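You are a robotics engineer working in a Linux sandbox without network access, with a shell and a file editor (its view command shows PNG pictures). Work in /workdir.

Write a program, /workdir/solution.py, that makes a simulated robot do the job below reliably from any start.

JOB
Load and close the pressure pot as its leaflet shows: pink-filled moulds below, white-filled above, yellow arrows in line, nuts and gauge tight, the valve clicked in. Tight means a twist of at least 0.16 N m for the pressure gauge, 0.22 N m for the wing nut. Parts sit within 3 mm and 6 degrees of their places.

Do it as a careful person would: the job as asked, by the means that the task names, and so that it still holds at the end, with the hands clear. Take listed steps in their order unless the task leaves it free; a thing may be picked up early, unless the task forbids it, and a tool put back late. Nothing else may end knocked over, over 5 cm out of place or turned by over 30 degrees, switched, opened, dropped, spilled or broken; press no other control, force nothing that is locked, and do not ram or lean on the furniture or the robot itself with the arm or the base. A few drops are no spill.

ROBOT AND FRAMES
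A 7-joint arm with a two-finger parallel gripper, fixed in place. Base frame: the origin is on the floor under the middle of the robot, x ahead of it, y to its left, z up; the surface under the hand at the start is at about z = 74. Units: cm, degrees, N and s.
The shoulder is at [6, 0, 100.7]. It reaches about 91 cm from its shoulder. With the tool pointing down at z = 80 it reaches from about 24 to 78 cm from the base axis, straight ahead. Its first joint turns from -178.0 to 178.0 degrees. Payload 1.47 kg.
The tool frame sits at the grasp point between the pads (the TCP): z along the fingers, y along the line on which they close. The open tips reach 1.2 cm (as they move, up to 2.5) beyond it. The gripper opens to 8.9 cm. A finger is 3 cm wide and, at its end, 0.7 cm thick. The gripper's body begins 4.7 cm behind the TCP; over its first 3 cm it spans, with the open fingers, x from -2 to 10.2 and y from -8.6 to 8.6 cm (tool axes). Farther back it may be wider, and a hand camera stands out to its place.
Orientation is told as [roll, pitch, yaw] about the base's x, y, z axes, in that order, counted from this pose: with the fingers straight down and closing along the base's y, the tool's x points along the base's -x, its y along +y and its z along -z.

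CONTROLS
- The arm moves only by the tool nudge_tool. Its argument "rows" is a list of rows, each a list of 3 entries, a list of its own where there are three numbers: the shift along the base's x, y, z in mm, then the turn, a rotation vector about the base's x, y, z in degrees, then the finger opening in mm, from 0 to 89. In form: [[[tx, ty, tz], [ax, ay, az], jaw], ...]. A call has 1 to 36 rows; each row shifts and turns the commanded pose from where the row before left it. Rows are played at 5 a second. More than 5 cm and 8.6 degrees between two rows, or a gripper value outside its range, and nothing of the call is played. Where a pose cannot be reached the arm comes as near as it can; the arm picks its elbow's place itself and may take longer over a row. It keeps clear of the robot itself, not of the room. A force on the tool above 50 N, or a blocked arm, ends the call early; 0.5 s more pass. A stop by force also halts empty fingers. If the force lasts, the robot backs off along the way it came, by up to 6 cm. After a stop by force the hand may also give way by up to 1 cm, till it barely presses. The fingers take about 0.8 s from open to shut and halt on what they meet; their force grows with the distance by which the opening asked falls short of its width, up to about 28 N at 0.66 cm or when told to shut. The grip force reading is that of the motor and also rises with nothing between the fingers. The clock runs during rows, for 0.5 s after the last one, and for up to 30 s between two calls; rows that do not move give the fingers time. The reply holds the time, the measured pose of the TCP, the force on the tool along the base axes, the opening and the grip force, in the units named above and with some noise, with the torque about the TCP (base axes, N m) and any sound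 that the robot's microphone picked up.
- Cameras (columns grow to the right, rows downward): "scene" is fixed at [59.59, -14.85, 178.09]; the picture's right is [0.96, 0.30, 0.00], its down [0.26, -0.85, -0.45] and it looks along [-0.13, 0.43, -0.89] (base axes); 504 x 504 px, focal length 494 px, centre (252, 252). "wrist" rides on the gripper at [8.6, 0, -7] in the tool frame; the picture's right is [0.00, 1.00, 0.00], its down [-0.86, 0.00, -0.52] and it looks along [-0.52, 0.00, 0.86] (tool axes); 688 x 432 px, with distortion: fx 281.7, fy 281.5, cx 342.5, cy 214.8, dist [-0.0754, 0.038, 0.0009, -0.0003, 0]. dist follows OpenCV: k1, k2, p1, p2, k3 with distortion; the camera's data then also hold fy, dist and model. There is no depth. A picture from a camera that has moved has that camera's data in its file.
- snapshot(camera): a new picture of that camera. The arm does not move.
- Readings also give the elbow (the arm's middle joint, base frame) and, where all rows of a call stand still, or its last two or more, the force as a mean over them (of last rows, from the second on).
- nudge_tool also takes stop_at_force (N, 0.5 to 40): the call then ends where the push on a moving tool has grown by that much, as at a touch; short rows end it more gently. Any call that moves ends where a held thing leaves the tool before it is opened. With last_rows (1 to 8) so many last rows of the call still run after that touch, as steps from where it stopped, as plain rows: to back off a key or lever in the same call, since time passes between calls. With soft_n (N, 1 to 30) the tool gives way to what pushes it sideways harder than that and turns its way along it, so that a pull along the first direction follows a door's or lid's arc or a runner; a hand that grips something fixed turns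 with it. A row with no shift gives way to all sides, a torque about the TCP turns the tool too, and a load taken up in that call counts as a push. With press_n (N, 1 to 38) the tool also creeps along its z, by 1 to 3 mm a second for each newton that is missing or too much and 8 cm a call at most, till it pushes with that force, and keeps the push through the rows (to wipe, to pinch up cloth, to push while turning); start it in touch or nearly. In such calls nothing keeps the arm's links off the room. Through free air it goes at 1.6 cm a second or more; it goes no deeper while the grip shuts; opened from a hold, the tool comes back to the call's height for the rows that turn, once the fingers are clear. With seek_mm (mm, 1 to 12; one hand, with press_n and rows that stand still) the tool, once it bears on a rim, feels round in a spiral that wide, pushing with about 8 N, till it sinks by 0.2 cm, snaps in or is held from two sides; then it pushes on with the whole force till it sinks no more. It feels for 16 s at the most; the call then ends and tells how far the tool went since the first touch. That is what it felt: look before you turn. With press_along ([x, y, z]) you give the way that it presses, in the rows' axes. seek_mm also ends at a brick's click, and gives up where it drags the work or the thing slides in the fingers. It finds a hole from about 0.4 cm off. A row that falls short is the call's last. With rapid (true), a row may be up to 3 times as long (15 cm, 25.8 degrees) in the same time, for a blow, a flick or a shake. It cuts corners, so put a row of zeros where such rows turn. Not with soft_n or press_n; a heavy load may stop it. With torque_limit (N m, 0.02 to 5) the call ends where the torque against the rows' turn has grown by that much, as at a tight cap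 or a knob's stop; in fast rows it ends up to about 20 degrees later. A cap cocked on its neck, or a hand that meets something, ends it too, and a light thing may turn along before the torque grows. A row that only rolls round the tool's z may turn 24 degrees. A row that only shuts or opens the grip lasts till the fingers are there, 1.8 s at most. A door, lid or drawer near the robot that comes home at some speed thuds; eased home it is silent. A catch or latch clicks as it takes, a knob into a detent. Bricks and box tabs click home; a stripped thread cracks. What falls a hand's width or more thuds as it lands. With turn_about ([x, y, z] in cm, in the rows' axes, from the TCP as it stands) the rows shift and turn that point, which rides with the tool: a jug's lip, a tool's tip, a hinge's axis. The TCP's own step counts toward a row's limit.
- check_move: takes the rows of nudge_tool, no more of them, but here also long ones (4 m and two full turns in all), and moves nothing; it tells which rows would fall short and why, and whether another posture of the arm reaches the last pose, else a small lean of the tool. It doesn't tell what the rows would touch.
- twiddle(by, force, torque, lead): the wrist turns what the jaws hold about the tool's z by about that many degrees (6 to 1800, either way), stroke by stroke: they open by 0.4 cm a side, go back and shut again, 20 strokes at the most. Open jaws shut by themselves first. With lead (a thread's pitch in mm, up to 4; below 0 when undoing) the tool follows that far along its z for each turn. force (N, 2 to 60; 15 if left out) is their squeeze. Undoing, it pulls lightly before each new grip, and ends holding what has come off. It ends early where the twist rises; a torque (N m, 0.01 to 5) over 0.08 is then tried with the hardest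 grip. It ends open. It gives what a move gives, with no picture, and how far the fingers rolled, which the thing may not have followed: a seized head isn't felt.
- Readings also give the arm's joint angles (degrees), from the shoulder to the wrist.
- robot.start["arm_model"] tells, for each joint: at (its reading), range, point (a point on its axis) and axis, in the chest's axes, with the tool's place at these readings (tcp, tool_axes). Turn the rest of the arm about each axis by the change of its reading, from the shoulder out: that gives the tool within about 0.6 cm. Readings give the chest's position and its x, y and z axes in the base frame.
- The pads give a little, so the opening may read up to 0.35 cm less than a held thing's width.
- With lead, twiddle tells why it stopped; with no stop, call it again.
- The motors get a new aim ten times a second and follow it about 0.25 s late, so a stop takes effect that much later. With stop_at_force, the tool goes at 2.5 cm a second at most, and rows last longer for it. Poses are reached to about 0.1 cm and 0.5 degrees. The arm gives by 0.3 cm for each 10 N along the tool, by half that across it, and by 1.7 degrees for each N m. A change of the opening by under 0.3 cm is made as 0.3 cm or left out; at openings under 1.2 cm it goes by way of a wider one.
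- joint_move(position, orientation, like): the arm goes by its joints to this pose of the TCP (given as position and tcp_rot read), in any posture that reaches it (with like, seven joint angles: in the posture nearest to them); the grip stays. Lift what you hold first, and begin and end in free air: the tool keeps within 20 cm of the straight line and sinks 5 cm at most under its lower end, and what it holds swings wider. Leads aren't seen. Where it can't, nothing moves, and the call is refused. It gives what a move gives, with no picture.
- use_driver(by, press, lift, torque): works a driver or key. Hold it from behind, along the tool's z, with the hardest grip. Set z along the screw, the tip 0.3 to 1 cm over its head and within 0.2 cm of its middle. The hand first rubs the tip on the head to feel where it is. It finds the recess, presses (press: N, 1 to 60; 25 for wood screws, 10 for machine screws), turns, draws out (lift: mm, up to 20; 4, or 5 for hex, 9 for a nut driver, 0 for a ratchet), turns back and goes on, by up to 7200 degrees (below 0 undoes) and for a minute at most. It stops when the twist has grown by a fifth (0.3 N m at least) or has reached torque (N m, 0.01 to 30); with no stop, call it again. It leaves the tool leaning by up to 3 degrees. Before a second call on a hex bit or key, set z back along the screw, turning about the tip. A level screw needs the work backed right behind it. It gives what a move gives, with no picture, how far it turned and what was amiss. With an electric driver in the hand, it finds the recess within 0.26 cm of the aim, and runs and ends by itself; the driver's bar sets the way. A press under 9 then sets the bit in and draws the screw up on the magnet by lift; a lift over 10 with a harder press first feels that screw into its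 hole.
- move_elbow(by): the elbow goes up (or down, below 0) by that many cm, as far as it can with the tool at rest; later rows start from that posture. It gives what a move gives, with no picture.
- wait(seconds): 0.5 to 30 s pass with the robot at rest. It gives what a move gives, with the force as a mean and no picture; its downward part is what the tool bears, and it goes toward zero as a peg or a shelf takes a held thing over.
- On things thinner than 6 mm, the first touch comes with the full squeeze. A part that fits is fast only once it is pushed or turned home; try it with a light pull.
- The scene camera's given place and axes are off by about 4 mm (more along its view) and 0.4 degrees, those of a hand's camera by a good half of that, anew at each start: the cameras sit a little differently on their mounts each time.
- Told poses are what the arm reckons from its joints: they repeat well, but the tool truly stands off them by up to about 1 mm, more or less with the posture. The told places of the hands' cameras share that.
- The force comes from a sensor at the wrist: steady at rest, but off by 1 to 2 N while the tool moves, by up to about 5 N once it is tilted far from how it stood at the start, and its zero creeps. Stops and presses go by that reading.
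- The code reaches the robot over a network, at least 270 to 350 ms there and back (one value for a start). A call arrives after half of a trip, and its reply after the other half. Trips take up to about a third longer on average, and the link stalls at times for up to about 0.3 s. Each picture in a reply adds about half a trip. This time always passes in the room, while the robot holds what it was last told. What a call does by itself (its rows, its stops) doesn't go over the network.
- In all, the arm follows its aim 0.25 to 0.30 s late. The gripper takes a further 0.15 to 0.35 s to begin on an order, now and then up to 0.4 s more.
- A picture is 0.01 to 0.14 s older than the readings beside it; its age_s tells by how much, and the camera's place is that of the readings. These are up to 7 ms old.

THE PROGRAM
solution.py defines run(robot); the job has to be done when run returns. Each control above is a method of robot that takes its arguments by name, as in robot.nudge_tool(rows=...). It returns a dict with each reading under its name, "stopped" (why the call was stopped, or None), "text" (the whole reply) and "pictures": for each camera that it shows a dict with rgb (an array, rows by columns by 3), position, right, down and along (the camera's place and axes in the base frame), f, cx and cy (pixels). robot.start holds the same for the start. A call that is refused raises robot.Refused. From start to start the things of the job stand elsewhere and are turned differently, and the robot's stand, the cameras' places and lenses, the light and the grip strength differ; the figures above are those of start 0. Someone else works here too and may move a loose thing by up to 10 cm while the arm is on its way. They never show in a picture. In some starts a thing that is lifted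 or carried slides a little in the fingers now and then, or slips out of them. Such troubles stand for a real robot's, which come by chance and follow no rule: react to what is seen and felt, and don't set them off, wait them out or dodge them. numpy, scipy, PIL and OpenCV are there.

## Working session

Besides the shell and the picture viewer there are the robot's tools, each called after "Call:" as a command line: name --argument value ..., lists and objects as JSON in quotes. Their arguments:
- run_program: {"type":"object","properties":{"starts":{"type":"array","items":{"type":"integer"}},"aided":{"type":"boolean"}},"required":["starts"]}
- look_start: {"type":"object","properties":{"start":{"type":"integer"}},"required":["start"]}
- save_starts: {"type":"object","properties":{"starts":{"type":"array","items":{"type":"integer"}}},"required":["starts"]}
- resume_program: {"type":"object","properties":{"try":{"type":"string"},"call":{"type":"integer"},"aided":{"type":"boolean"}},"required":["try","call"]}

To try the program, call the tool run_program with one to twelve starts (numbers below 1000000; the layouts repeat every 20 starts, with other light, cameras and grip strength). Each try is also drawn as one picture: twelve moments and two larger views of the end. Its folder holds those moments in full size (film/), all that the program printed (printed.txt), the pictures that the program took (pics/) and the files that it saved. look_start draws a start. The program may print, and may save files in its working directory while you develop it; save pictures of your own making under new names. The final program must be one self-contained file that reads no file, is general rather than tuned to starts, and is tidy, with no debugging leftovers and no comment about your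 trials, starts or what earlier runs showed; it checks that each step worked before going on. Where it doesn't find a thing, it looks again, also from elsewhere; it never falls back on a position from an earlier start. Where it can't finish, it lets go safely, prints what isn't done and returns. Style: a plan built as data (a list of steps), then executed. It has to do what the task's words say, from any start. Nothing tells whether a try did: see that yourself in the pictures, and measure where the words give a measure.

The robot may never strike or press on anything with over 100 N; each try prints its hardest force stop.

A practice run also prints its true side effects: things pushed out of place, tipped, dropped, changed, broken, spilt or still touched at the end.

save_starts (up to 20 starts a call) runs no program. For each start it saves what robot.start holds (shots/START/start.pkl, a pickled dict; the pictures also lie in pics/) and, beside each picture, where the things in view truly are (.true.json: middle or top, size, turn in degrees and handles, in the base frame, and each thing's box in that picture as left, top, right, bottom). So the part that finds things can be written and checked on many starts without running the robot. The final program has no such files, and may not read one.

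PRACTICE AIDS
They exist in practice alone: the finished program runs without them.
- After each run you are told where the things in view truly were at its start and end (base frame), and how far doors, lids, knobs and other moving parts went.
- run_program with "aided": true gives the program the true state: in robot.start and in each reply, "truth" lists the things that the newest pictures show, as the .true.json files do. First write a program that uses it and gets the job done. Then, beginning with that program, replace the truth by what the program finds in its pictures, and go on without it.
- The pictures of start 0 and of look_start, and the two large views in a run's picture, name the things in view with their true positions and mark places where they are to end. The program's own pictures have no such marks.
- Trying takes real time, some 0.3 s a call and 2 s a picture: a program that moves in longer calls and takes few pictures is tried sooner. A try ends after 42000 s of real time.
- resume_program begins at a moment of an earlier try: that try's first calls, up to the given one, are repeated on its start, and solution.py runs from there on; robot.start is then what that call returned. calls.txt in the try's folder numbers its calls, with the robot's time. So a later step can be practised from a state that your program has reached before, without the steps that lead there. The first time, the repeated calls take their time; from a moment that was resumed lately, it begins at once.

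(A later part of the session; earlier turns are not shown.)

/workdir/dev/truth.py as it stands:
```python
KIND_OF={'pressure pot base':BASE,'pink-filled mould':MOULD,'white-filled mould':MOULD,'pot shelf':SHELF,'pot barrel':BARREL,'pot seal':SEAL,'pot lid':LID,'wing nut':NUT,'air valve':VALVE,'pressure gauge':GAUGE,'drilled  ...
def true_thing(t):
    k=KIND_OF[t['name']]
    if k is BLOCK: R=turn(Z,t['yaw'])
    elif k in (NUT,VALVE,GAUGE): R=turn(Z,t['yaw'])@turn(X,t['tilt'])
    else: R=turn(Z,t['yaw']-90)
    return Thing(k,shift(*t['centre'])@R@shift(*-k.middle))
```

```bash
cd /workdir && cat src/7_planner.py src/8_scene.py src/9_hand.py
```

```text
# ---------------------------------------------------------------- choosing grips

Carry = namedtuple('Carry', 'cost grip goal final')
CARRY_COST = 3.0


class Planner:
    """Finds how to bring a part to its seat: at once, or by putting it down and taking it anew.

    `shunned` holds the tool's poses at which a grip has failed.
    """

    def __init__(self, mover):
        self.mover = mover
        self.shunned = []

    def grip_costs(self, grips, poses, relief):
        """The cost of each grip (columns) on a part at each pose (rows); infinite where it can't be done."""
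        tools = poses[:, None] @ np.array([grip.pose for grip in grips])
        usable = (tools[..., 2, 2] < -0.42) & (np.abs(tools[..., 2, 1]) < 0.3)
        costs = np.full(usable.shape, np.inf)
        openings = np.array([grip.opening for grip in grips])
        for opening in np.unique(openings):
            chosen = usable & (openings == opening)
            if chosen.any():
                margin, joints, spare = self.mover.rate(tools[chosen], hand_skin(opening), relief)
                tight = np.interp(margin, Relief.MARGINS, (3.0, 1.0, 0.3, 0.0, 0.0))
                awkward = 12 / np.maximum(spare, 1) + np.abs(joints[:, 4]) / 120
                costs[chosen] = np.where(margin < 0, np.inf, tight + awkward)
        tilt, slant = angle_between(tools[..., :3, 2], -Z), angle_between(place_of(tools @ CAMERA - tools), Z)
        costs += np.maximum(tilt - 45, 0) / 15 + np.maximum(slant - 70, 0) / 15
        for failed in self.shunned:
            costs += 2 * ((apart(tools, failed) < 1) & (angle_between(tools[..., :3, 0], failed[:3, 0]) < 10))
        return costs

    def free_spots(self, kind, relief, table):
        """A few roomy spots on the table, well within reach."""
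        points = np.c_[tuple(grid(np.arange(-20, 80, 2.0), np.arange(-60, 80, 2.0)))]
        reach = length(points - self.mover.chain.shoulder[:2])
        depth = np.array([cv2.pointPolygonTest(table, point.tolist(), True) for point in points])
        low, tall = (cv2.distanceTransform((relief.layers[0] * relief.STEP <= height).astype(np.uint8), cv2.DIST_L2, 3)
                     [relief.cells(points)] * relief.CELL for height in (0, 4))
        worth = np.minimum(low, 9) + np.minimum(tall, 20) / 2 + np.minimum(depth, 10) - np.abs(reach - 52) / 3
        worth[(low < kind.radius + 1) | (depth < kind.radius * 0.7)] = -np.inf
        spots = []
        while len(spots) < 3 and np.isfinite(worth.max()):
            spots.append(points[worth.argmax()])
            worth[length(points - spots[-1]) < 7] = -np.inf
        return spots

    def relocation(self, thing, relief, table):
        """A carry that only brings a thing to a roomy spot, lying as it does, if need be in a rough grip."""
        kind, middle = thing.kind, thing.middle
        lie = shift(-middle[0], -middle[1], -thing.lowest) @ thing.pose
        grips = list(kind.grips)
        if kind.small:
            grips += pinches((0, 0, 1.1), 0.0, round(2 * kind.radius + 0.7, 1), ALL_ROUND, (0, 20, 35, 50, 62), 0.95, lie,
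                             cost=3, final=False)
        stages = [shift(*spot, TABLE) @ turn(Z, np.arange(0, 360, 20)) @ lie for spot in self.free_spots(kind, relief, table)]
        if not stages:
            raise Trouble('there is no room on the table')
        stages = np.concatenate(stages)
        costs = (self.grip_costs(grips, thing.pose[None], relief) + self.grip_costs(grips, stages, relief)
                 + [grip.cost for grip in grips])
        goal, grip = np.unravel_index(costs.argmin(), costs.shape)
        if not np.isfinite(costs[goal, grip]):
            raise Trouble(f'there is no way to take hold of the {kind.name}')
        return Carry(costs[goal, grip], grips[grip], stages[goal], False)

    def next_carry(self, thing, seats, relief, table):
        """The first carry of the cheapest way from where the thing lies to one of the poses `seats`."""
        kind = thing.kind
        own = np.array([grip.cost for grip in kind.grips]) + CARRY_COST
        here = self.grip_costs(kind.grips, thing.pose[None], relief)[0] + own
        seated = self.grip_costs(kind.grips, seats, relief) + [0 if grip.final else np.inf for grip in kind.grips]
        options = [(here + seated, seats, True)]
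        spots = self.free_spots(kind, relief, table) if (here + seated).min() > 3 * CARRY_COST else []
        if spots:
            stages = np.concatenate([shift(*spot, TABLE) @ turn(Z, np.arange(0, 360, 20)) @ rest @ shift(*-kind.middle * [1, 1, 0])
                                     for spot in spots for rest in kind.stages])
            staged = self.grip_costs(kind.grips, stages, relief)
            to_go = (staged + own + seated.min(0)).min(1)
            for _ in range(2):
                to_go = np.minimum(to_go, (staged + own + (staged + to_go[:, None]).min(0)).min(1))
            options.append((here + staged + to_go[:, None], stages, False))
        costs, goals, final = min(options, key=lambda option: option[0].min())
        goal, grip = np.unravel_index(costs.argmin(), costs.shape)
        if not np.isfinite(costs[goal, grip]):
            return self.relocation(thing, relief, table)
        return Carry(costs[goal, grip], kind.grips[grip], goals[goal], final)


# ---------------------------------------------------------------- keeping track of things

INVENTORY = ((BASE, 1), (LEAFLET, 1), (LID, 1), (SHELF, 1), (SEAL, 1), (BARREL, 1), (MOULD, 4), (GAUGE, 1), (VALVE, 1),
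             (NUT, 4), (BLOCK, 1))
WORK_AREA = (-25, -60), (105, 100)
IN_BLOCK = 0.9


class Scene:
    """Where things are, and the looking that keeps this true."""

    def __init__(self, arm, mover):
        self.arm, self.mover, self.eye, self.table = arm, mover, None, None
        self.things = [Thing(kind) for kind, count in INVENTORY for _ in range(count)]
        self.base = self.things[0]
        self.base.seat = BASE_SEAT

    def known(self, *left_out):
        return [thing for thing in self.things if thing.pose is not None and thing not in left_out]

    def loose(self, kind):
        return [thing for thing in self.things if thing.kind is kind and not thing.seat]

    def pot(self):
        return [thing for thing in self.things if thing.seat]

    def occupant(self, seat):
        return next((thing for thing in self.things if thing.seat is seat), None)

    def seat_pose(self, seat):
        """Where a seat is, also while its support is still missing."""
        support = self.occupant(seat.support)
        return (support.pose if support else self.seat_pose(seat.support)) @ seat.place

    def relief(self, *left_out):
        return Relief(self.known(*left_out))

    def view(self):
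        return View(self.arm.picture(), self.eye, self.arm.width)

    def look(self, target, distance, slant=0, side=0):
        """Takes the empty hand to where its camera sees the target."""
        relief = self.relief()
        self.mover.travel(self.mover.viewpoint(target, distance, relief, slant, side), relief, opening=WIDE_OPEN)
        return self.view()

    def overview(self, reach=51, bearing=0):
        """Pictures of the whole table, from an arc high over it."""
        pictures = []
        for angle in np.arange(-30, 96, 25) + bearing:
            pose = (shift(*self.mover.chain.shoulder[:2]) @ turn(Z, angle) @ shift(reach, 0, TABLE + 32)
                    @ turn(Z, 180) @ turn(Y, 31) @ HAND_DOWN)
            self.mover.travel(pose, self.relief(), opening=WIDE_OPEN)
            pictures.append(self.arm.picture())
        self.eye = self.eye or Eye(pictures)
        return [View(picture, self.eye, WIDE_OPEN) for picture in pictures]

    def search_table(self, wanted):
        """Finds the wanted things anywhere on the table, looking again from elsewhere if need be."""
        for reach, bearing in ((51, 0), (60, 12), (42, -12)):
            wanted = self.find(wanted, self.overview(reach, bearing), *WORK_AREA, 0.4)
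            if not wanted:
                break
        return wanted

    def taken(self, candidate, others):
        """Whether another thing is known to be where the candidate would be."""
        return any(length(carry(other.pose, other.kind.rough_skin)[:, :2] - candidate.middle[:2]).min() < 0.7
                   for other in others if {candidate.kind, other.kind} != {GAUGE, BLOCK})

    def settle(self, kind, pose, views):
        """Fits a thing that rests on the table, or a gauge that may stand in the drilled block."""
        floors = (0, IN_BLOCK) if kind is GAUGE and pose[2, 2] > 0.9 else (0,)
        fits = [fit_resting(kind, raised(pose, floor), views, reaches=(5, 3, 2, 2)) for floor in floors]
        return max(fits, key=lambda fit: fit.support)

    def find(self, wanted, views, low, high, cell):
        """Looks for the wanted things in a part of the table, and gives those that are not there."""
        top, missing = TopMap(views, low, high, cell), list(wanted)
        for kind, count in INVENTORY:
            if not any(thing.kind is kind for thing in missing) or kind is LEAFLET and self.base in missing:
                continue
            yaws = heading(self.base.middle - self.mover.chain.shoulder) + np.arange(-60, 61, 3) if kind is LEAFLET else None
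            candidates = []
            for rest in range(len(kind.rests)):
                for score, pose in top.search(kind, rest, count + 2, yaws=yaws):
                    if score > 0.15:
                        fit = self.settle(kind, pose, views)
                        candidates.append((score * fit.support * min(fit.samples / 60, 1), Thing(kind, fit.pose)))
            for worth, candidate in sorted(candidates, key=lambda pair: -pair[0]):
                seekers = [thing for thing in missing if thing.kind is kind]
                if seekers and worth > (0.44 if kind is NUT else 0.22) and not self.taken(candidate, self.known(*missing)):
                    thing = min(seekers, key=lambda t: 0 if t.pose is None else length(t.middle - candidate.middle))
                    self.adopt(thing, candidate.pose, views)
                    missing.remove(thing)
        return missing

    def adopt(self, thing, pose, views):
        if thing.pose is None or apart(thing.pose, pose) > 1:
            thing.pinkness = 0.0
        thing.pose = pose
        if thing.kind is MOULD:
            fills = carry(pose, np.vstack([np.c_[circle(0.6, 0, y), np.full(24, 1.6)] for y in FILLS]))
            thing.pinkness = max([thing.pinkness] + [view.share('pink', fills) or 0 for view in views])

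    def survey(self):
        """Finds all things, and the part of the table that they span."""
        missing = [thing for thing in self.search_table(self.things) if thing.kind is not BLOCK]
        if missing:
            raise Trouble('could not find: ' + ', '.join(thing.kind.name for thing in missing))
        points = np.vstack([carry(thing.pose, thing.kind.rough_skin) for thing in self.known()])
        self.table = cv2.convexHull(points[points[:, 2] < TABLE + 2, :2].astype(np.float32))

    def calibrate(self):
        """Measures the base from several sides, and with it how the camera sits on the hand."""
        for _ in range(3):
            self.locate(self.base)
            views = [self.look(place_of(self.base.pose) + 2 * Z, distance, slant, side) for slant, side, distance in
                     ((0, 0, 27), (30, -90, 27), (30, 90, 27), (-15, 45, 25), (30, 0, 24))]
            fit = fit_edges(BASE, self.base.pose, views, (1, 1, 0.1, 0.1, 0.1, 10), None, (8, 6, 4, 2.5, 2, 2), True)
            if fit.support > 0.8:
                self.base.pose = fit.pose
                return
            self.eye.mount = np.eye(4)
        raise Trouble('could not measure the base')

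    def gone(self, thing, view):
        """Whether the view shows that a thing is no longer where it was."""
        view = view.without(other for other in self.known(thing) if other.middle[2] > thing.middle[2] + 0.3)
        if view.share('table', thing.middle[None]) is None:
            return False
        fit = fit_resting(thing.kind, thing.pose, [view], 0.5, reaches=(6, 3, 2))
        return fit.samples > 30 and fit.support < 0.25

    def locate(self, thing):
        """Measures a loose thing from close by, and makes sure of its neighbours. Searches if it has moved."""
        over_pot = not thing.seat and length((thing.middle - self.base.middle)[:2]) < 10
        if over_pot and self.search_pot(thing):
            return
        for side in (0, 60, -60, 30):
            expected = thing.middle
            view = self.look(expected, 16 + 0.9 * thing.kind.radius, abs(side) / 4, side)
            near = [other for other in self.known(thing) if length(other.middle - expected) < 14 + other.kind.radius]
            moved = [other for other in near if not other.seat and other.kind is not LEAFLET and self.gone(other, view)]
            span = 12 + thing.kind.radius
            missing = self.find([thing] + moved, [view], expected - span, expected + span, 0.2)
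            if missing:
                missing = self.search_table(missing)
                if thing in missing:
                    break
            elif length(thing.middle - expected) < 3:
                return
        if thing.seat or not self.search_pot(thing):
            raise Trouble(f'could not find the {thing.kind.name}')

    def search_pot(self, thing):
        """Looks for a loose thing on the pot: lying on one of its levels, or askew where it was last seen."""
        kind, middle = thing.kind, place_of(self.base.pose)
        floors = [PLATE_TOP, DISC_TOP] + [self.occupant(seat).pose[2, 3] + top - TABLE for seat, top in
                                          ((SHELF_SEAT, SHELF_TOP), (LID_SEAT, LID_TOP)) if self.occupant(seat)]
        others = [other for other in self.known(thing) if other.kind is kind or not other.seat]
        views = [self.look(middle + floors[-1] * Z, 24, 20, side).without(others) for side in (-60, 60)]
        top = TopMap(views, middle - 12, middle + 12, 0.2)
        fits = [fit_resting(kind, pose, views) for floor in floors for rest in range(len(kind.rests))
                for score, pose in top.search(kind, rest, 2, floor) if score > 0.15]
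        if thing.lowest > TABLE + PLATE_TOP:
            fits.append(fit_edges(kind, thing.pose, views, FREE))
        best = max(fits, key=lambda fit: fit.support * min(fit.samples / 100, 1), default=Fit(None, 0, 0))
        if best.support * min(best.samples / 100, 1) < 0.6:
            return False
        self.adopt(thing, best.pose, views)
        return True

    def uncovered(self, thing, views):
        """The views without what stands higher than a thing."""
        higher = [other for other in self.known(thing) if other.kind is not LEAFLET and other.pose[2, 3] > thing.pose[2, 3] + 0.3]
        return [view.without(higher) for view in views]

    def move_pot(self, part, pose):
        """Notes a new pose of one part of the pot; after more than a slight change the others go along."""
        change, skin = pose @ inverse(part.pose), carry(part.pose, part.kind.rough_skin)
        for thing in self.pot() if length(carry(change, skin) - skin).max() > 0.3 else [part]:
            thing.pose = change @ thing.pose

    def track_pot(self, seat, views):
        """Brings the pose of the part in a seat up to date. False if the views don't show it there."""
        part = self.occupant(seat)
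        fit = fit_resting(part.kind, part.pose, self.uncovered(part, views), 0.25)
        if fit.support > 0.45:
            self.move_pot(part, fit.pose)
        return fit.support > 0.27 or fit.samples < 40

    def find_pot(self):
        """Makes sure of where the pot stands, by its lid or else by its base, and searches if it has moved."""
        part = self.occupant(LID_SEAT) or self.base
        for _ in range(3):
            views = [self.look(place_of(part.pose), 30, 20, side) for side in (-60, 60)]
            if self.track_pot(part.seat, views):
                return
            middle, views = place_of(part.pose), [view.without(self.known(*self.pot())) for view in views]
            pose = TopMap(views, middle - 24, middle + 24, 0.3).search(part.kind, 0, floor=middle[2] - TABLE)[0][1]
            self.move_pot(part, fit_resting(part.kind, pose, views).pose)
        raise Trouble('could not find the pot')

    def inspect(self, thing, support=None):
        """Measures a part on the pot from two sides, and with it the part in the seat `support`."""
        views = [self.look(thing.middle, 17 + thing.kind.radius, 25, side) for side in (-60, 60)]
        if support and not self.track_pot(support, views):
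            raise Trouble('the pot has moved')
        return fit_edges(MOULD_IN_TRAY if thing.kind is MOULD else thing.kind, thing.pose, self.uncovered(thing, views), FREE)


# ---------------------------------------------------------------- handling parts

HELD_FIRMLY = (0.05, 0.02, 0.02, 0.5, 1.5, 0.5)
SLID = (0.3, 0.03, 0.3, 1.0, 8.0, 1.0)


class Hand:
    """Picks parts up, carries them and puts them down. `hold` is the held part's pose in the tool's axes."""

    def __init__(self, scene, planner):
        self.scene, self.planner, self.arm, self.mover = scene, planner, scene.arm, scene.mover
        self.thing = self.grip = self.hold = self.first_hold = self.origin = None
        self.slid, self.doubted = False, np.eye(4)

    def headroom(self, thing, tool, opening):
        """How far the tool has to rise from a pose for the fingertips to pass over the thing."""
        return carry(thing.pose, thing.kind.rough_skin)[:, 2].max() + 1.0 - carry(tool, hand_skin(opening))[:, 2].min()

    def pick(self, thing, grip):
        """Takes the thing and lifts it a little. False if it is no longer there when the hand arrives."""
        arm, scene = self.arm, self.scene
        height = self.headroom(thing, thing.pose @ grip.pose, grip.opening)
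        self.mover.travel(raised(thing.pose @ grip.pose, height), scene.relief(), opening=grip.opening)
        fit = fit_resting(thing.kind, thing.pose, scene.uncovered(thing, [scene.view()]), 0.3)
        if fit.support > 0.55:
            thing.pose = fit.pose
        elif fit.samples > 20 and fit.support < 0.35 and apart(self.doubted, thing.pose) > 0.5:
            self.doubted = thing.pose
            return False
        tool = thing.pose @ grip.pose
        if not self.reach_down(tool, height, grip, thing.lowest) or not self.close_on(grip):
            self.planner.shunned.append(tool)
            raise Trouble(f'the fingers did not get hold of the {thing.kind.name}')
        self.thing, self.grip, self.origin, self.slid = thing, grip, thing.pose, False
        self.hold = self.first_hold = inverse(raised(tool, arm.pose[2, 3] - tool[2, 3])) @ thing.pose
        if not self.lift(2.0, 15):
            raise Trouble(f'the {thing.kind.name} is caught')
        return True

    def reach_down(self, tool, height, grip, floor):
        """Lowers the open fingers to a grip, feeling for the floor if it is close. False if something is in the way."""
        arm = self.arm
        opened, closed = (carry(tool, hand_skin(opening))[:, 2].min() - floor for opening in (grip.opening, grip.width or 2.0))
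        feel = closed < 0.2
        arm.close_in(raised(tool, height - 0.7))
        arm.close_in(raised(tool, -opened - 0.25 if feel else 0), 0.15 if feel else 0.3, stop_at_force=3 if feel else 6)
        if arm.pose[2, 3] - tool[2, 3] > 0.3:
            return False
        return arm.go(raised(arm.aim, opened - closed + 0.03)) if feel else True

    def close_on(self, grip):
        """Shuts the jaws. True if they then stand as wide as the part should make them."""
        self.arm.set_jaw(grip.squeeze)
        self.arm.rest()
        return max(0.3, grip.width - 0.6) < self.arm.width < (grip.width or WIDE_OPEN) + 0.5

    def check_grip(self):
        thing = self.thing
        thing.pose = self.arm.pose @ self.hold
        if self.arm.lost_hold or self.arm.width < max(self.grip.squeeze + 0.12, self.grip.width - 0.7, 0.3):
            thing.pose, self.thing = raised(thing.pose, TABLE - thing.lowest), None
            raise Trouble(f'the {thing.kind.name} slipped out')

    def lift(self, height, force):
        """Lifts the part straight up. False if it holds back with more than the force."""
        free = self.arm.go(raised(self.arm.aim, height), 0.4, stop_at_force=force)
        self.check_grip()
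        return free

    def sight(self):
        """Measures how the part sits in the fingers, and gives the view."""
        self.check_grip()
        view, tool, thing = self.scene.view(), self.arm.pose, self.thing
        pads = tool @ shift(z=tip_reach(self.arm.width) - 0.6)
        firm, slid = (fit_edges(thing.kind, tool @ self.first_hold, [view], play, pads, reaches)
                      for play, reaches in ((HELD_FIRMLY, (5, 3, 2)), (SLID, (14, 9, 5, 3, 2))))
        if firm.support < 0.4 and slid.support > max(firm.support + 0.2, 0.5):
            self.hold = self.first_hold = inverse(tool) @ slid.pose
            self.slid = True
        elif firm.support > 0.45:
            self.hold = inverse(tool) @ firm.pose
        thing.pose = tool @ self.hold
        return view

    def bring(self, pose):
        """Carries the part to a pose."""
        self.mover.travel(pose @ inverse(self.hold), self.scene.relief(self.thing), load=carry(self.hold, self.thing.kind.rough_skin))

    def lower(self, pose, clear, beyond):
        """Lowers the part till it touches, between `clear` over the pose and `beyond` under it. Gives how high it stands."""
        self.arm.close_in(raised(pose, clear) @ inverse(self.hold), 0.3, stop_at_force=4)
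        if not self.arm.stopped:
            self.arm.close_in(raised(pose, -beyond) @ inverse(self.hold), 0.15, stop_at_force=4)
        self.check_grip()
        return self.thing.pose[2, 3] - pose[2, 3]

    def let_go(self):
        thing, self.thing = self.thing, None
        self.arm.set_jaw(self.grip.opening)
        self.arm.go(raised(self.arm.aim, max(1.0, self.headroom(thing, self.arm.pose, self.grip.opening))), 1.0)

    def set_down(self, pose):
        """Puts the part on the table."""
        self.bring(raised(pose, 1.5))
        self.lower(pose, 0.7, 0.8)
        self.let_go()

    def put_back(self):
        """Returns a held part to where it was taken from. Failing that, it is let go where it has a support."""
        if not self.thing:
            return
        self.check_grip()
        try:
            if self.lift(2.0, 5):
                return self.set_down(self.origin)
        except Trouble:
            if not self.thing:
                raise
            self.lower(raised(self.thing.pose, TABLE - self.thing.lowest), 0.3, 0.8)
        self.let_go()

    def get_clear(self):
        """Frees the empty hand from whatever it touches."""
        if not self.thing:
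            if self.arm.width > self.arm.jaw + 0.3:
                self.arm.set_jaw(self.arm.width + 1)
            self.arm.go(raised(self.arm.aim, 3.0), 1.0)

    def fit_in(self, pose, seat):
        """Puts the part into a seat, lining the two up in the camera's picture. A thread may catch it early."""
        in_seat = inverse(self.scene.seat_pose(seat)) @ pose
        self.sight()
        self.bring(raised(pose, seat.depth + 0.9))
        for _ in range(3):
            pose = self.line_up(seat, in_seat)
            if (self.lower(pose, seat.depth + 0.3, 0.45) < 0.17 and not self.slid or self.feel_in(pose)
                    or not self.lift(pose[2, 3] + seat.depth + 0.9 - self.thing.pose[2, 3], 6)):
                return self.let_go()
        raise Trouble(f'the {seat.kind.name} does not go into its place')

    def line_up(self, seat, in_seat):
        """Brings the part right over its seat, and gives the pose in which it is to end."""
        for _ in range(3):
            if not self.scene.track_pot(seat.support, [self.sight()]):
                raise Trouble('the pot has moved')
            pose = self.scene.seat_pose(seat) @ in_seat
            hover = raised(pose, seat.depth + 0.9)
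            if apart(hover, self.thing.pose) < 0.25:
                break
            self.arm.close_in(hover @ inverse(self.hold), 0.5, stop_at_force=6)
        return pose

    def feel_in(self, pose):
        """Feels round for the way in. True if the part has gone in."""
        self.arm.follow([self.arm.aim] * 5, press_n=8, seek_mm=3, press_along=[0, 0, -1])
        self.check_grip()
        height = self.thing.pose[2, 3] - pose[2, 3]
        return height < 0.27 if 'sank' in (self.arm.stopped or '') else height < 0.17 and not self.thing.kind.small
```

```bash
cd /workdir && cat src/a_fasten.py src/b_job.py; cat dev/build.py dev/shim.py
```

```text
# ---------------------------------------------------------------- fastening

Wrench = namedtuple('Wrench', 'tool_at first last opening squeeze width slack give')
"""A way to turn a part: the tool's pose by angle, the free arc, the jaws' openings,
the angle by which the part always lags, and the angle by which it lags more under load."""

Thread = namedtuple('Thread', 'pitch free most')
"""A thread's pitch, and the degrees that it surely turns freely and at the most."""

THREADS = {NUT: Thread(0.125, 1900, 3600), GAUGE: Thread(0.1, 800, 2200)}
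VALVE_PRESSES = pinches((0, 0, VALVE_HEIGHT), 0.0, 0.0, ALL_ROUND, (0, 15, 30), 0.0)
BACK_OFF = shift(z=-3.2)


class Fastener:
    """Turns the nuts and the gauge and presses the valve home. Angles count clockwise, the way that tightens."""

    def __init__(self, scene, planner):
        self.scene, self.planner, self.arm, self.mover = scene, planner, scene.arm, scene.mover

    def free_arc(self, tool_at, opening, thing):
        """The first and last angle of the longest arc on which the tool's poses are in reach and clear."""
        angles = np.arange(0, 360, 10.0)
        margin, joints, _ = self.mover.rate(tool_at(angles), hand_skin(opening), self.scene.relief(thing))
        spare = self.mover.chain.solve(tool_at(angles) @ BACK_OFF)[1]
        order = np.roll(np.arange(36), -joints[:, 6].argmin())
        free = np.r_[False, ((margin >= 0) & (spare > 4) & (np.abs(joints[:, 6]) < 155))[order], False]
        starts, ends = np.flatnonzero(np.diff(free)).reshape(-1, 2).T
        if not len(starts):
            return 0.0, 0.0
        best = (ends - starts).argmax()
        return angles[order[starts[best]]], angles[order[starts[best]]] + 10.0 * (ends - starts - 1)[best]

    def fork(self, nut):
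        """The fingers as a loose fork round a nut's wings, leaning as little as the reach allows."""
        centre = place_of(raised(self.scene.seat_pose(nut.seat), 0.6))
        across = unit(np.cross(centre - self.mover.chain.shoulder, Z))
        for lean in range(0, 25, 3):
            def tool_at(angles):
                return shift(*centre) @ turn(across, lean) @ turn(-Z, angles) @ HAND_DOWN @ shift(z=0.8 - tip_reach(2.2))
            first, last = self.free_arc(tool_at, 5.0, nut)
            if last - first >= 220:
                return Wrench(tool_at, first, (first + last + 220) / 2, 5.0, 2.2, 2.2, 29, 0)
        raise Trouble('a wing nut is out of reach')

    def pliers(self, nut):
        """The fingers shut on a nut's boss. Under load they slip till they bear on the wings."""
        return self.fork(nut)._replace(squeeze=0.0, width=1.65, slack=0, give=21)

    def clamp(self, gauge):
        """The fingers shut on the gauge's head, tilted as little as the reach allows."""
        axis = shift(*place_of(raised(self.scene.seat_pose(gauge.seat), -min(gauge.turned / 3600, 0.3))))
        for tilt in (0, 10, 20, 30):
            grip = pinches((0, 0, 2.9), 4.12, 5.2, (0,), (tilt,), 0.9)[0]

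            def tool_at(angles):
                return axis @ turn(-Z, angles) @ grip.pose
            first, last = self.free_arc(tool_at, grip.opening, gauge)
            if last - first >= 140 - 3 * tilt:
                return Wrench(tool_at, first, last, grip.opening, 0.0, grip.width, 0, 0)
        raise Trouble('the gauge is out of reach')

    def sight_nut(self, nut):
        """Measures from above how a nut's wings stand and how far down it is. False if it doesn't show on its stud."""
        view = self.scene.view()
        if not self.scene.track_pot(LID_SEAT, [view]):
            raise Trouble('the pot has moved')
        starts = [nut.pose @ turn(Z, yaw) @ shift(z=rise) for yaw, rise in zip(*grid(range(0, 180, 20), (0, 0.4)))]
        fit = max((fit_edges(NUT, start, [view], (0.05, 0.05, 0.2, 0, 0, 10), None, (6, 3, 2)) for start in starts),
                  key=lambda fit: fit.support)
        if fit.support > 0.5:
            nut.pose = shift(*place_of(self.scene.seat_pose(nut.seat))[:2], fit.pose[2, 3]) @ turn(Z, heading(fit.pose[:3, 0]))
        return fit.support > 0.5

    def first_angle(self, thing, wrench):
        """Where a stroke begins. On a nut the pads have to stand along the wings."""
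        latest = wrench.last - 44
        return latest - (latest + heading(thing.pose[:3, 0])) % 180 if thing.kind is NUT else wrench.first

    def approach(self, thing, wrench):
        """Sets the open fingers round the part, and gives their angle."""
        arm, angle = self.arm, self.first_angle(thing, wrench)
        self.mover.travel(wrench.tool_at(angle) @ BACK_OFF, self.scene.relief(), opening=wrench.opening)
        if thing.kind is NUT and self.sight_nut(thing):
            angle = self.sweep(lambda angles: wrench.tool_at(angles) @ BACK_OFF, angle, self.first_angle(thing, wrench), 21)
        arm.close_in(wrench.tool_at(angle) @ shift(z=-2.5))
        if not arm.close_in(wrench.tool_at(angle), 0.4, stop_at_force=8):
            raise Trouble(f'the fingers met something beside the {thing.kind.name}')
        return angle

    def twist(self, thing):
        """The torque that the tool meets about a part's axis."""
        return (self.arm.torque + np.cross(place_of(self.arm.pose - thing.pose) / 100, self.arm.force))[2]

    def sweep(self, tool_at, start, end, step, **options):
        """Turns the tool from one angle toward another, and gives the angle that it came to."""
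        rolls_only = angle_between(tool_at(0.0)[:3, 2], tool_at(90.0)[:3, 2]) < 0.01
        count = int(abs(end - start) / min(step, 21 if rolls_only else 7)) + 1
        if self.arm.follow(tool_at(np.linspace(start, end, count + 1)[1:]), **options):
            return end
        if 'torque' not in self.arm.stopped and 'left the tool' not in self.arm.stopped:
            raise Trouble(self.arm.stopped)
        angles = np.linspace(start, end, 600)
        return angles[length(rotation_vector(tool_at(angles) @ inverse(self.arm.pose))).argmin()]

    def stroke(self, tool_at, angle, end, step, twist, meter):
        """Turns toward the end angle, creeping once there is resistance. Gives the angle and the twist there."""
        readings, level, creeps = [0.0, 0.0], 0.0, 0
        while angle < end and level < twist:
            if creeps > 0 or level > 0.08:
                angle, creeps = self.sweep(tool_at, angle, angle + 1.5, 3), creeps - 1
            else:
                angle, creeps = self.sweep(tool_at, angle, end, step, torque_limit=0.12), 18
            readings.append(meter())
            level = max(np.mean(readings[-3:]), readings[-1] - 0.18)
        return angle, level

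    def screw(self, thing, wrench, until, twist):
        """Turns a part, stroke by stroke, till it has gone `until` degrees in all. True if it meets the twist first."""
        arm, thread = self.arm, THREADS[thing.kind]
        angle = self.approach(thing, wrench)
        offset = place_of(arm.aim - wrench.tool_at(angle))
        while True:
            start, idle = angle, self.twist(thing)
            sinking = thread.pitch / 360 * (thing.kind is GAUGE and thing.turned < 1100)

            def tool_at(angles):
                return shift(*offset) @ shift(z=-sinking * (angles - start)) @ wrench.tool_at(angles)

            arm.set_jaw(wrench.squeeze)
            if abs(arm.width - wrench.width) > 0.5:
                raise Trouble(f'the fingers did not close properly on the {thing.kind.name}')
            goal = min(until, thread.free) if thing.turned < thread.free - 5 else until
            end = min(wrench.last, start + wrench.slack + goal - thing.turned)
            angle, level = self.stroke(tool_at, start, end, 21 if goal <= thread.free else 3, twist,
                                       lambda: self.twist(thing) - idle)
            went = max(angle - start - wrench.slack - wrench.give * (level > 0.1), 0)
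            thing.turned += went
            thing.pose = thing.pose @ turn(-Z, went) @ shift(z=-thread.pitch * went / 360)
            arm.set_jaw(wrench.opening)
            if level >= twist or thing.turned > until - 5 - wrench.give:
                arm.go(arm.aim @ BACK_OFF, 1.0)
                return level >= twist
            offset = offset - Z * sinking * went
            angle = self.sweep(lambda angles: shift(*offset) @ wrench.tool_at(angles), angle, self.first_angle(thing, wrench), 21)

    def press_valve(self, valve, seen):
        """Sets the shut fingertips on the valve's cap where it was seen, draws it upright and presses it home."""
        arm, home = self.arm, self.scene.seat_pose(VALVE_HOME)
        costs = self.planner.grip_costs(VALVE_PRESSES, home[None], self.scene.relief(valve))[0]
        costs += [press.cost for press in VALVE_PRESSES]
        if not np.isfinite(costs.min()):
            raise Trouble('the valve is out of reach')
        tool = home @ VALVE_PRESSES[costs.argmin()].pose
        touch = shift(*place_of((seen - home) @ shift(z=VALVE_HEIGHT))) @ tool
        self.mover.travel(raised(touch, 1.5), self.scene.relief(), opening=0.0)
        arm.close_in(raised(touch, 0.7))
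        arm.close_in(raised(touch, -0.5), 0.15, stop_at_force=4)
        arm.push_down(raised(tool, -0.4), 40)
        arm.go(raised(arm.aim, 2.5), 1.0)


# ---------------------------------------------------------------- the job

class Job:
    """The actions that the plan's steps name. Each raises Trouble unless it has seen or felt that it worked."""

    def __init__(self, robot):
        self.arm = Arm(robot)
        self.mover = Mover(self.arm)
        self.scene = Scene(self.arm, self.mover)
        self.planner = Planner(self.mover)
        self.hand = Hand(self.scene, self.planner)
        self.fastener = Fastener(self.scene, self.planner)

    def survey(self):
        self.scene.survey()

    def calibrate(self):
        self.scene.calibrate()

    def choose(self, seat):
        """The nearest loose part that goes into a seat."""
        loose = self.scene.loose(seat.kind)
        for thing in loose:
            if not any(other.pink == seat.pink for other in loose):
                self.scene.locate(thing)
        fitting = [thing for thing in loose if thing.pink == seat.pink]
        if not fitting:
            raise Trouble('no mould with the right filling is to be seen')
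        return min(fitting, key=lambda thing: apart(thing.pose, self.scene.seat_pose(seat)))

    def install(self, seat):
        """Brings a part to its seat, by way of the table where it needs a new grip."""
        scene, hand, thing = self.scene, self.hand, self.choose(seat)
        for _ in range(10):
            scene.locate(thing)
            if thing.pink != seat.pink:
                thing = self.choose(seat)
                continue
            seats = scene.seat_pose(seat) @ turn(Z, np.arange(0, 360, seat.period or 15))
            move = self.planner.next_carry(thing, seats, scene.relief(thing), scene.table)
            if not hand.pick(thing, move.grip):
                continue
            if move.final:
                hand.fit_in(move.goal, seat)
                return self.confirm(thing, seat)
            hand.set_down(move.goal)
        raise Trouble(f'the {seat.kind.name} does not come to lie so that it can be fitted')

    def confirm(self, thing, seat):
        """Makes sure that a part sits in its seat, and gives the part."""
        fit = self.scene.inspect(thing, seat.support)
        place = self.scene.seat_pose(seat)
        yaw = heading((inverse(place) @ fit.pose)[:3, 0])
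        twisted = wrapped(yaw, seat.period) if seat.period else 0
        seated = Thing(thing.kind, place @ turn(Z, yaw - twisted))
        thing.pose = fit.pose
        off, lean = thing.middle - seated.middle, angle_between(fit.pose[:3, 2], Z)
        if (fit.support < 0.4 or length(off[:2]) > 0.3 + np.radians(lean) * thing.kind.middle[2] or off[2] > 0.22
                or abs(twisted) > 5 or lean > seat.lean):
            raise Trouble(f'the {thing.kind.name} does not sit in its place')
        thing.pose, thing.seat = seated.pose, seat
        return thing

    def make_room(self, seats):
        """Moves small parts away that would be hard to get at once these seats are taken."""
        scene = self.scene
        coming = [Thing(seat.kind, scene.seat_pose(seat)) for seat in seats]

        def hemmed_in(thing):
            now, later = (self.planner.grip_costs(thing.kind.grips, thing.pose[None], Relief(scene.known(thing) + more))[0]
                          for more in ([], coming))
            return later.min() > 2.5 and np.isfinite(later).sum() < np.isfinite(now).sum()

        for thing in 2 * (scene.loose(NUT) + scene.loose(VALVE) + scene.loose(GAUGE)):
            if hemmed_in(thing):
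                scene.locate(thing)
                move = self.planner.relocation(thing, scene.relief(thing), scene.table)
                if self.hand.pick(thing, move.grip):
                    self.hand.set_down(move.goal)

    def run_down(self, seat):
        """Spins a nut down its stud till it is nearly on the lid."""
        nut, thread = self.scene.occupant(seat) or self.install(seat), THREADS[NUT]
        self.fastener.screw(nut, self.fastener.fork(nut), thread.free, 0.1)
        if not self.fastener.sight_nut(nut) and self.scene.inspect(nut).support < 0.4:
            nut.seat, nut.turned = None, 0.0
            raise Trouble('the wing nut has come off its stud')
        turns = (self.scene.seat_pose(seat)[2, 3] - nut.pose[2, 3]) / thread.pitch
        if 360 * turns < thread.free / 2:
            nut.turned = 360 * max(turns, 0)
            raise Trouble('the wing nut does not run down its stud')

    def tighten(self, seats, twist):
        """Turns the nuts crosswise, half a turn at a time, till each has met the twist."""
        nuts, fastener = [self.scene.occupant(seat) for seat in seats], self.fastener
        while nuts:
            if max(nut.turned for nut in nuts) > THREADS[NUT].most:
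                raise Trouble('a wing nut turns without getting tight')
            nuts = [nut for nut in nuts if not fastener.screw(nut, fastener.pliers(nut), nut.turned + 180, twist)]

    def click_valve(self):
        """Presses the valve, and makes sure that it has sunk into its catch."""
        valve = self.scene.occupant(VALVE_PORT)
        self.fastener.press_valve(valve, self.scene.inspect(valve, LID_SEAT).pose)
        self.confirm(valve, VALVE_HOME)

    def tighten_gauge(self, twist):
        gauge = self.scene.occupant(GAUGE_PORT)
        if not self.fastener.screw(gauge, self.fastener.clamp(gauge), THREADS[GAUGE].most, twist):
            raise Trouble('the gauge turns without getting tight')

    def withdraw(self):
        self.scene.look(place_of(self.scene.base.pose) + 12 * Z, 32, 30)

    def recovery(self):
        """What is done after trouble, before the step is tried anew."""
        return [self.hand.put_back, self.hand.get_clear] + [self.scene.find_pot] * (self.scene.table is not None)


Step = namedtuple('Step', 'text action arguments', defaults=[()])

PLAN = [
    Step('find the parts', Job.survey),
    Step('measure the base', Job.calibrate),
    *[Step('put a pink-filled mould on the base', Job.install, [seat]) for seat in LOWER_TRAYS],
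    Step('stand the shelf over them', Job.install, [SHELF_SEAT]),
    *[Step('put a white-filled mould on the shelf', Job.install, [seat]) for seat in UPPER_TRAYS],
    Step('make room round the pot', Job.make_room, [[BARREL_SEAT, LID_SEAT, *NUT_SEATS]]),
    Step('put the barrel on', Job.install, [BARREL_SEAT]),
    Step('put the seal on the barrel', Job.install, [SEAL_SEAT]),
    Step('put the lid on with the arrows in line', Job.install, [LID_SEAT]),
    *[step for seat in NUT_SEATS for step in (Step('put a wing nut on its stud', Job.install, [seat]),
                                              Step('run the wing nut down', Job.run_down, [seat]))],
    Step('snug the wing nuts up crosswise', Job.tighten, [NUT_SEATS, 0.15]),
    Step('tighten the wing nuts crosswise', Job.tighten, [NUT_SEATS, 0.33]),
    Step('go over the wing nuts once more', Job.tighten, [NUT_SEATS, 0.33]),
    Step('put the valve in its port', Job.install, [VALVE_PORT]),
    Step('press the valve till it clicks', Job.click_valve),
    Step('put the gauge in its port', Job.install, [GAUGE_PORT]),
    Step('screw the gauge tight', Job.tighten_gauge, [0.25]),
    Step('take the hand away', Job.withdraw),
]
ATTEMPTS = 5


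def attempt(robot, action, *arguments):
    """Runs an action. Gives what went wrong, if anything did."""
    try:
        action(*arguments)
    except (Trouble, robot.Refused) as trouble:
        return str(trouble)


def perform(robot, job, step):
    """Does one step, anew after trouble. Gives the last trouble if it could not be done."""
    for _ in range(ATTEMPTS):
        trouble = attempt(robot, step.action, job, *step.arguments)
        if trouble is None:
            return None
        for action in job.recovery():
            attempt(robot, action)
    return trouble


def run(robot):
    job = Job(robot)
    for number, step in enumerate(PLAN):
        trouble = perform(robot, job, step)
        if trouble:
            print(f'Stopped: {trouble}. Not done:', '; '.join(left.text for left in PLAN[number:]))
            return
    print('The pressure pot is loaded and closed.')
#!/usr/bin/env python3
"""build.py [final] [last=N] [from=RUN:STEP]"""
import sys,glob,pickle,json,numpy as np
a=dict(x.split('=') if '=' in x else (x,1) for x in sys.argv[1:])
s=''.join(open(f).read() for f in sorted(glob.glob('/workdir/src/*.py')))
if 'final' not in a:
    st=None; call=0
    if 'from' in a:
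        r,i=a['from'].split(':'); d=glob.glob(f'/workdir/runs/{r}*')[0]; st=pickle.load(open(d+'/meta.pkl','rb'))['states'][int(i)]; call=st['call']; print('resume',d.split('/')[-1],'call',call)
        st=json.loads(json.dumps(st,default=lambda o:o.tolist()))
    s+='\n\nSTATE=%r\nCALL0=%d\nLAST=%s\n'%(st,call,a.get('last',99))+open('/workdir/dev/truth.py').read()+open('/workdir/dev/shim.py').read()
    if 'extra' in a: s+=open(a['extra']).read()
compile(s,'s','exec'); open('/workdir/solution.py','w').write(s)


# ================= dev shim
import pickle, time, traceback, sys
_L=open('log.txt','w'); _M=dict(pics={},fits=[],states={},calls={}); _S=dict(n=CALL0,t=0,truth=[],job=None,depth=0,troubles=[])
_KINDS={k.name:k for k in globals().values() if isinstance(k,Kind)}
_SEATS=[BASE_SEAT,*LOWER_TRAYS,SHELF_SEAT,*UPPER_TRAYS,BARREL_SEAT,SEAL_SEAT,LID_SEAT,*NUT_SEATS,VALVE_PORT,GAUGE_PORT,VALVE_HOME]
def _f(a,d=2): return '('+' '.join('%.*f'%(d,x) for x in np.ravel(a))+')'
def _log(*a): print(*a,file=_L); _L.flush()
class _Proxy:
    def __init__(s,robot): s.r=robot; s.Refused=robot.Refused; s.start=dict(robot.start)
    def __getattr__(s,name):
        def call(**k):
            try: o=getattr(s.r,name)(**k)
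            except s.r.Refused as e: _log('   REFUSED',name,str(e)[:300]); raise
            _S['n']+=1; n=_S['n']; _S['t']=o.get('t',_S['t'])
            if name=='snapshot':
                p=o['pictures'][k['camera']]; p['n']=n; _S['truth']=o.get('truth',[]); a=_S['job'].arm
                _M['pics'][n]=dict({x:y for x,y in p.items() if x!='rgb'},truth=_S['truth'],tool=a.pose,w=a.width)
            else:
                _M['calls'][n]=(name,k,{x:y for x,y in o.items() if x not in('pictures','truth')})
                ex={x:y for x,y in k.items() if x not in('rows','position','orientation','like','press_along')}
                r=k.get('rows'); tx=[l for l in o['text'].split('\n') if any(w in l for w in('heard','left the','sank','felt','short'))]
                _log('   c%d %.0fs'%(n,_S['t']),name[:5],*(['%dr'%len(r),_f(np.sum([x[0] for x in r],0),1),'%.0f°'%length(np.sum([x[1] for x in r],0)),'j%.0f'%r[-1][2]] if r else []),ex or '','>',_f(o['position']),'F'+_f(o['ft_force'],1),'Tz%.2f'%o['ft_torque'][2],'w%.2f'%o['grip_width'],str(o['stopped'] or '')[:70],' | '.join(tx)[:250])
            return o
        return call
def _err(kind,pose):
    c=[true_thing(t) for t in _S['truth'] if t['name'] in KIND_OF and KIND_OF[t['name']].name==kind.name]
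    if not c: return None
    m=Thing(kind,pose).middle; o=min(c,key=lambda o:length(o.middle-m))
    return np.r_[m-o.middle,wrapped(heading(pose[:3,0])-heading(o.pose[:3,0]),kind.period) if kind.period else 0]
def _hook(fn):
  def w(kind,pose,views,*a,**k):
    f=fn(kind,pose,views,*a,**k); who=sys._getframe(1).f_code.co_name
    if who=='<genexpr>' and sys._getframe(2).f_code.co_name=='sight': who='sight'
    if who not in('<listcomp>','<genexpr>','settle','fit_resting'):
        e=_err(kind,f.pose); d=f.pose@inverse(pose); job=_S['job']
        _M['fits'].append(dict(who=who,kind=kind.name,pose=pose,pics=[v.picture['n'] for v in views],args=a,fit=tuple(f),err=e,mount=views[0].eye.mount,things=_things(job),step=_S.get('step')))
        if who!='gone' or f.support<.3: _log('  fit#%d'%(len(_M['fits'])-1),who,kind.name,[v.picture['n'] for v in views],'s%.2f n%d'%(f.support,f.samples),'d'+_f(Thing(kind,f.pose).middle-Thing(kind,pose).middle),_f(rotation_vector(d),1),'' if e is None else 'err'+_f(e))
    return f
  return w
fit_edges=_hook(fit_edges); fit_resting=_hook(fit_resting)
def _things(job): return [(t.kind.name,t.pose,None if t.seat is None else _SEATS.index(t.seat),t.pinkness) for t in job.scene.things]
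def _trace(cls,name,show=lambda a,r:''):
    fn=getattr(cls,name)
    def w(*a,**k):
        _log(' >',name,*[x.kind.name for x in a if hasattr(x,'kind')]); r=fn(*a,**k); s=show(a,r)
        if s: _log(' =',name,s)
        return r
    setattr(cls,name,w)
def _tilt(p): return '%.0f'%angle_between(p[:3,2],-Z)
_trace(Scene,'locate',lambda a,r:_f(a[1].middle)+' pink%.2f err'%a[1].pinkness+_f(_err(a[1].kind,a[1].pose) if _err(a[1].kind,a[1].pose) is not None else []))
_trace(Scene,'search_table',lambda a,r:'missing '+str([t.kind.name for t in r]))
for _n in('next_carry','relocation'): _trace(Planner,_n,lambda a,r:'cost%.1f w%.1f final%d tilt %s>%s'%(r.cost,r.grip.width,r.final,_tilt(a[1].pose@r.grip.pose),_tilt(r.goal@r.grip.pose)))
for _n in('set_down','fit_in','let_go'): _trace(Hand,_n)
_trace(Hand,'pick',lambda a,r:'' if r else '!! MOVED')
_trace(Hand,'lower',lambda a,r:'%.2f'%r); _trace(Hand,'feel_in',lambda a,r:'%s %.2f'%(r,a[0].thing.pose[2,3]-a[1][2,3]))
for _n in('screw','press_valve'): _trace(Fastener,_n,lambda a,r:'%s %.0f'%(r,a[1].turned))
_trace(Fastener,'stroke',lambda a,r:'%.0f° T%.2f'%(r[0]-a[2],r[1]))
def _tn(t):
    c=[x for x in _S['truth'] if KIND_OF.get(x['name']) and KIND_OF[x['name']].name==t.kind.name]
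    if not c: return ''
    x=min(c,key=lambda x:length(np.array(x['centre'])-t.middle)); return ' true z%.1f yaw%.0f'%(x['centre'][2],x['yaw'])
_trace(Fastener,'sight_nut',lambda a,r:'%s z%.2f yaw%.0f err'%(r,a[1].middle[2],heading(a[1].pose[:3,0]))+_f(_err(NUT,a[1].pose) if _err(NUT,a[1].pose) is not None else [])+_tn(a[1]))
_trace(Fastener,'fork',lambda a,r:'lean %s arc %.0f..%.0f'%(_tilt(r.tool_at(0.)),r.first,r.last)); _trace(Fastener,'clamp',lambda a,r:'tilt %s arc %.0f..%.0f'%(_tilt(r.tool_at(0.)),r.first,r.last))
_trace(Scene,'inspect',lambda a,r:'s%.2f tilt%.1f'%(r.support,angle_between(r.pose[:3,2],Z))); _trace(Scene,'find_pot'); _trace(Scene,'search_pot',lambda a,r:str(r))
_trace(Job,'confirm',lambda a,r:'off'+_f(Thing(r.kind,_M['fits'][-1]['fit'][0]).middle-r.middle))
_trace(Hand,'put_back')
_init=Trouble.__init__
def _ti(s,*a): _init(s,*a); _log('!! TROUBLE',*a); _S['troubles'].append('%d:%s'%(_S.get('step',-1),str(a[0])[:60]))
Trouble.__init__=_ti
_perform=perform
def perform(robot,job,step):
    i=[k for k,s in enumerate(PLAN) if s is step][0]; _S['step']=i; _S['job']=job; sc=job.scene
    if STATE and i<STATE['step']: return None
    if STATE and i==STATE['step']:
        for t,(k,p,s,pk) in zip(sc.things,STATE['things']): t.pose,t.seat,t.pinkness=None if p is None else np.array(p),None if s is None else _SEATS[s],pk
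        sc.eye=Eye.__new__(Eye); sc.eye.__dict__.update({k:np.array(v,np.float32 if k=='table_rgb' else float) for k,v in STATE['eye'].items()}); sc.table=np.array(STATE['table'],np.float32); job.arm.aim=np.array(STATE['aim']); job.arm.jaw=STATE['jaw']; [setattr(sc.things[int(k)],'turned',v) for k,v in STATE['turned'].items()]
    if sc.eye: _M['states'][i]=dict(step=i,call=_S['n'],things=_things(job),eye=dict(sc.eye.__dict__),table=sc.table,aim=job.arm.aim,jaw=job.arm.jaw,turned={k:t.turned for k,t in enumerate(sc.things)},start=_S['start'])
    if i>LAST: return 'dev stop'
    _log('STEP',i,step.text,'call',_S['n'],'t%.0f cpu%.0f'%(_S['t'],time.process_time()))
    return _perform(robot,job,step)
_run=run
def run(robot):
    p=_Proxy(robot); keys=('arm_model','chest position','chest axes')
    if STATE: p.start.update(STATE['start'])
    _S['start']={k:p.start[k] for k in keys}
    import io,contextlib; out=io.StringIO()
    try:
        with contextlib.redirect_stdout(out): _run(p)
    except Exception: _log(traceback.format_exc()); print(traceback.format_exc()[-600:])
    finally:
        if _S['job'] and _S['job'].scene.eye: _M['eye']=dict(_S['job'].scene.eye.__dict__); _M['end']=_things(_S['job'])
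        pickle.dump(_M,open('meta.pkl','wb')); _log(out.getvalue()); print(out.getvalue()[:70].strip(),_S['troubles'][:8])
```

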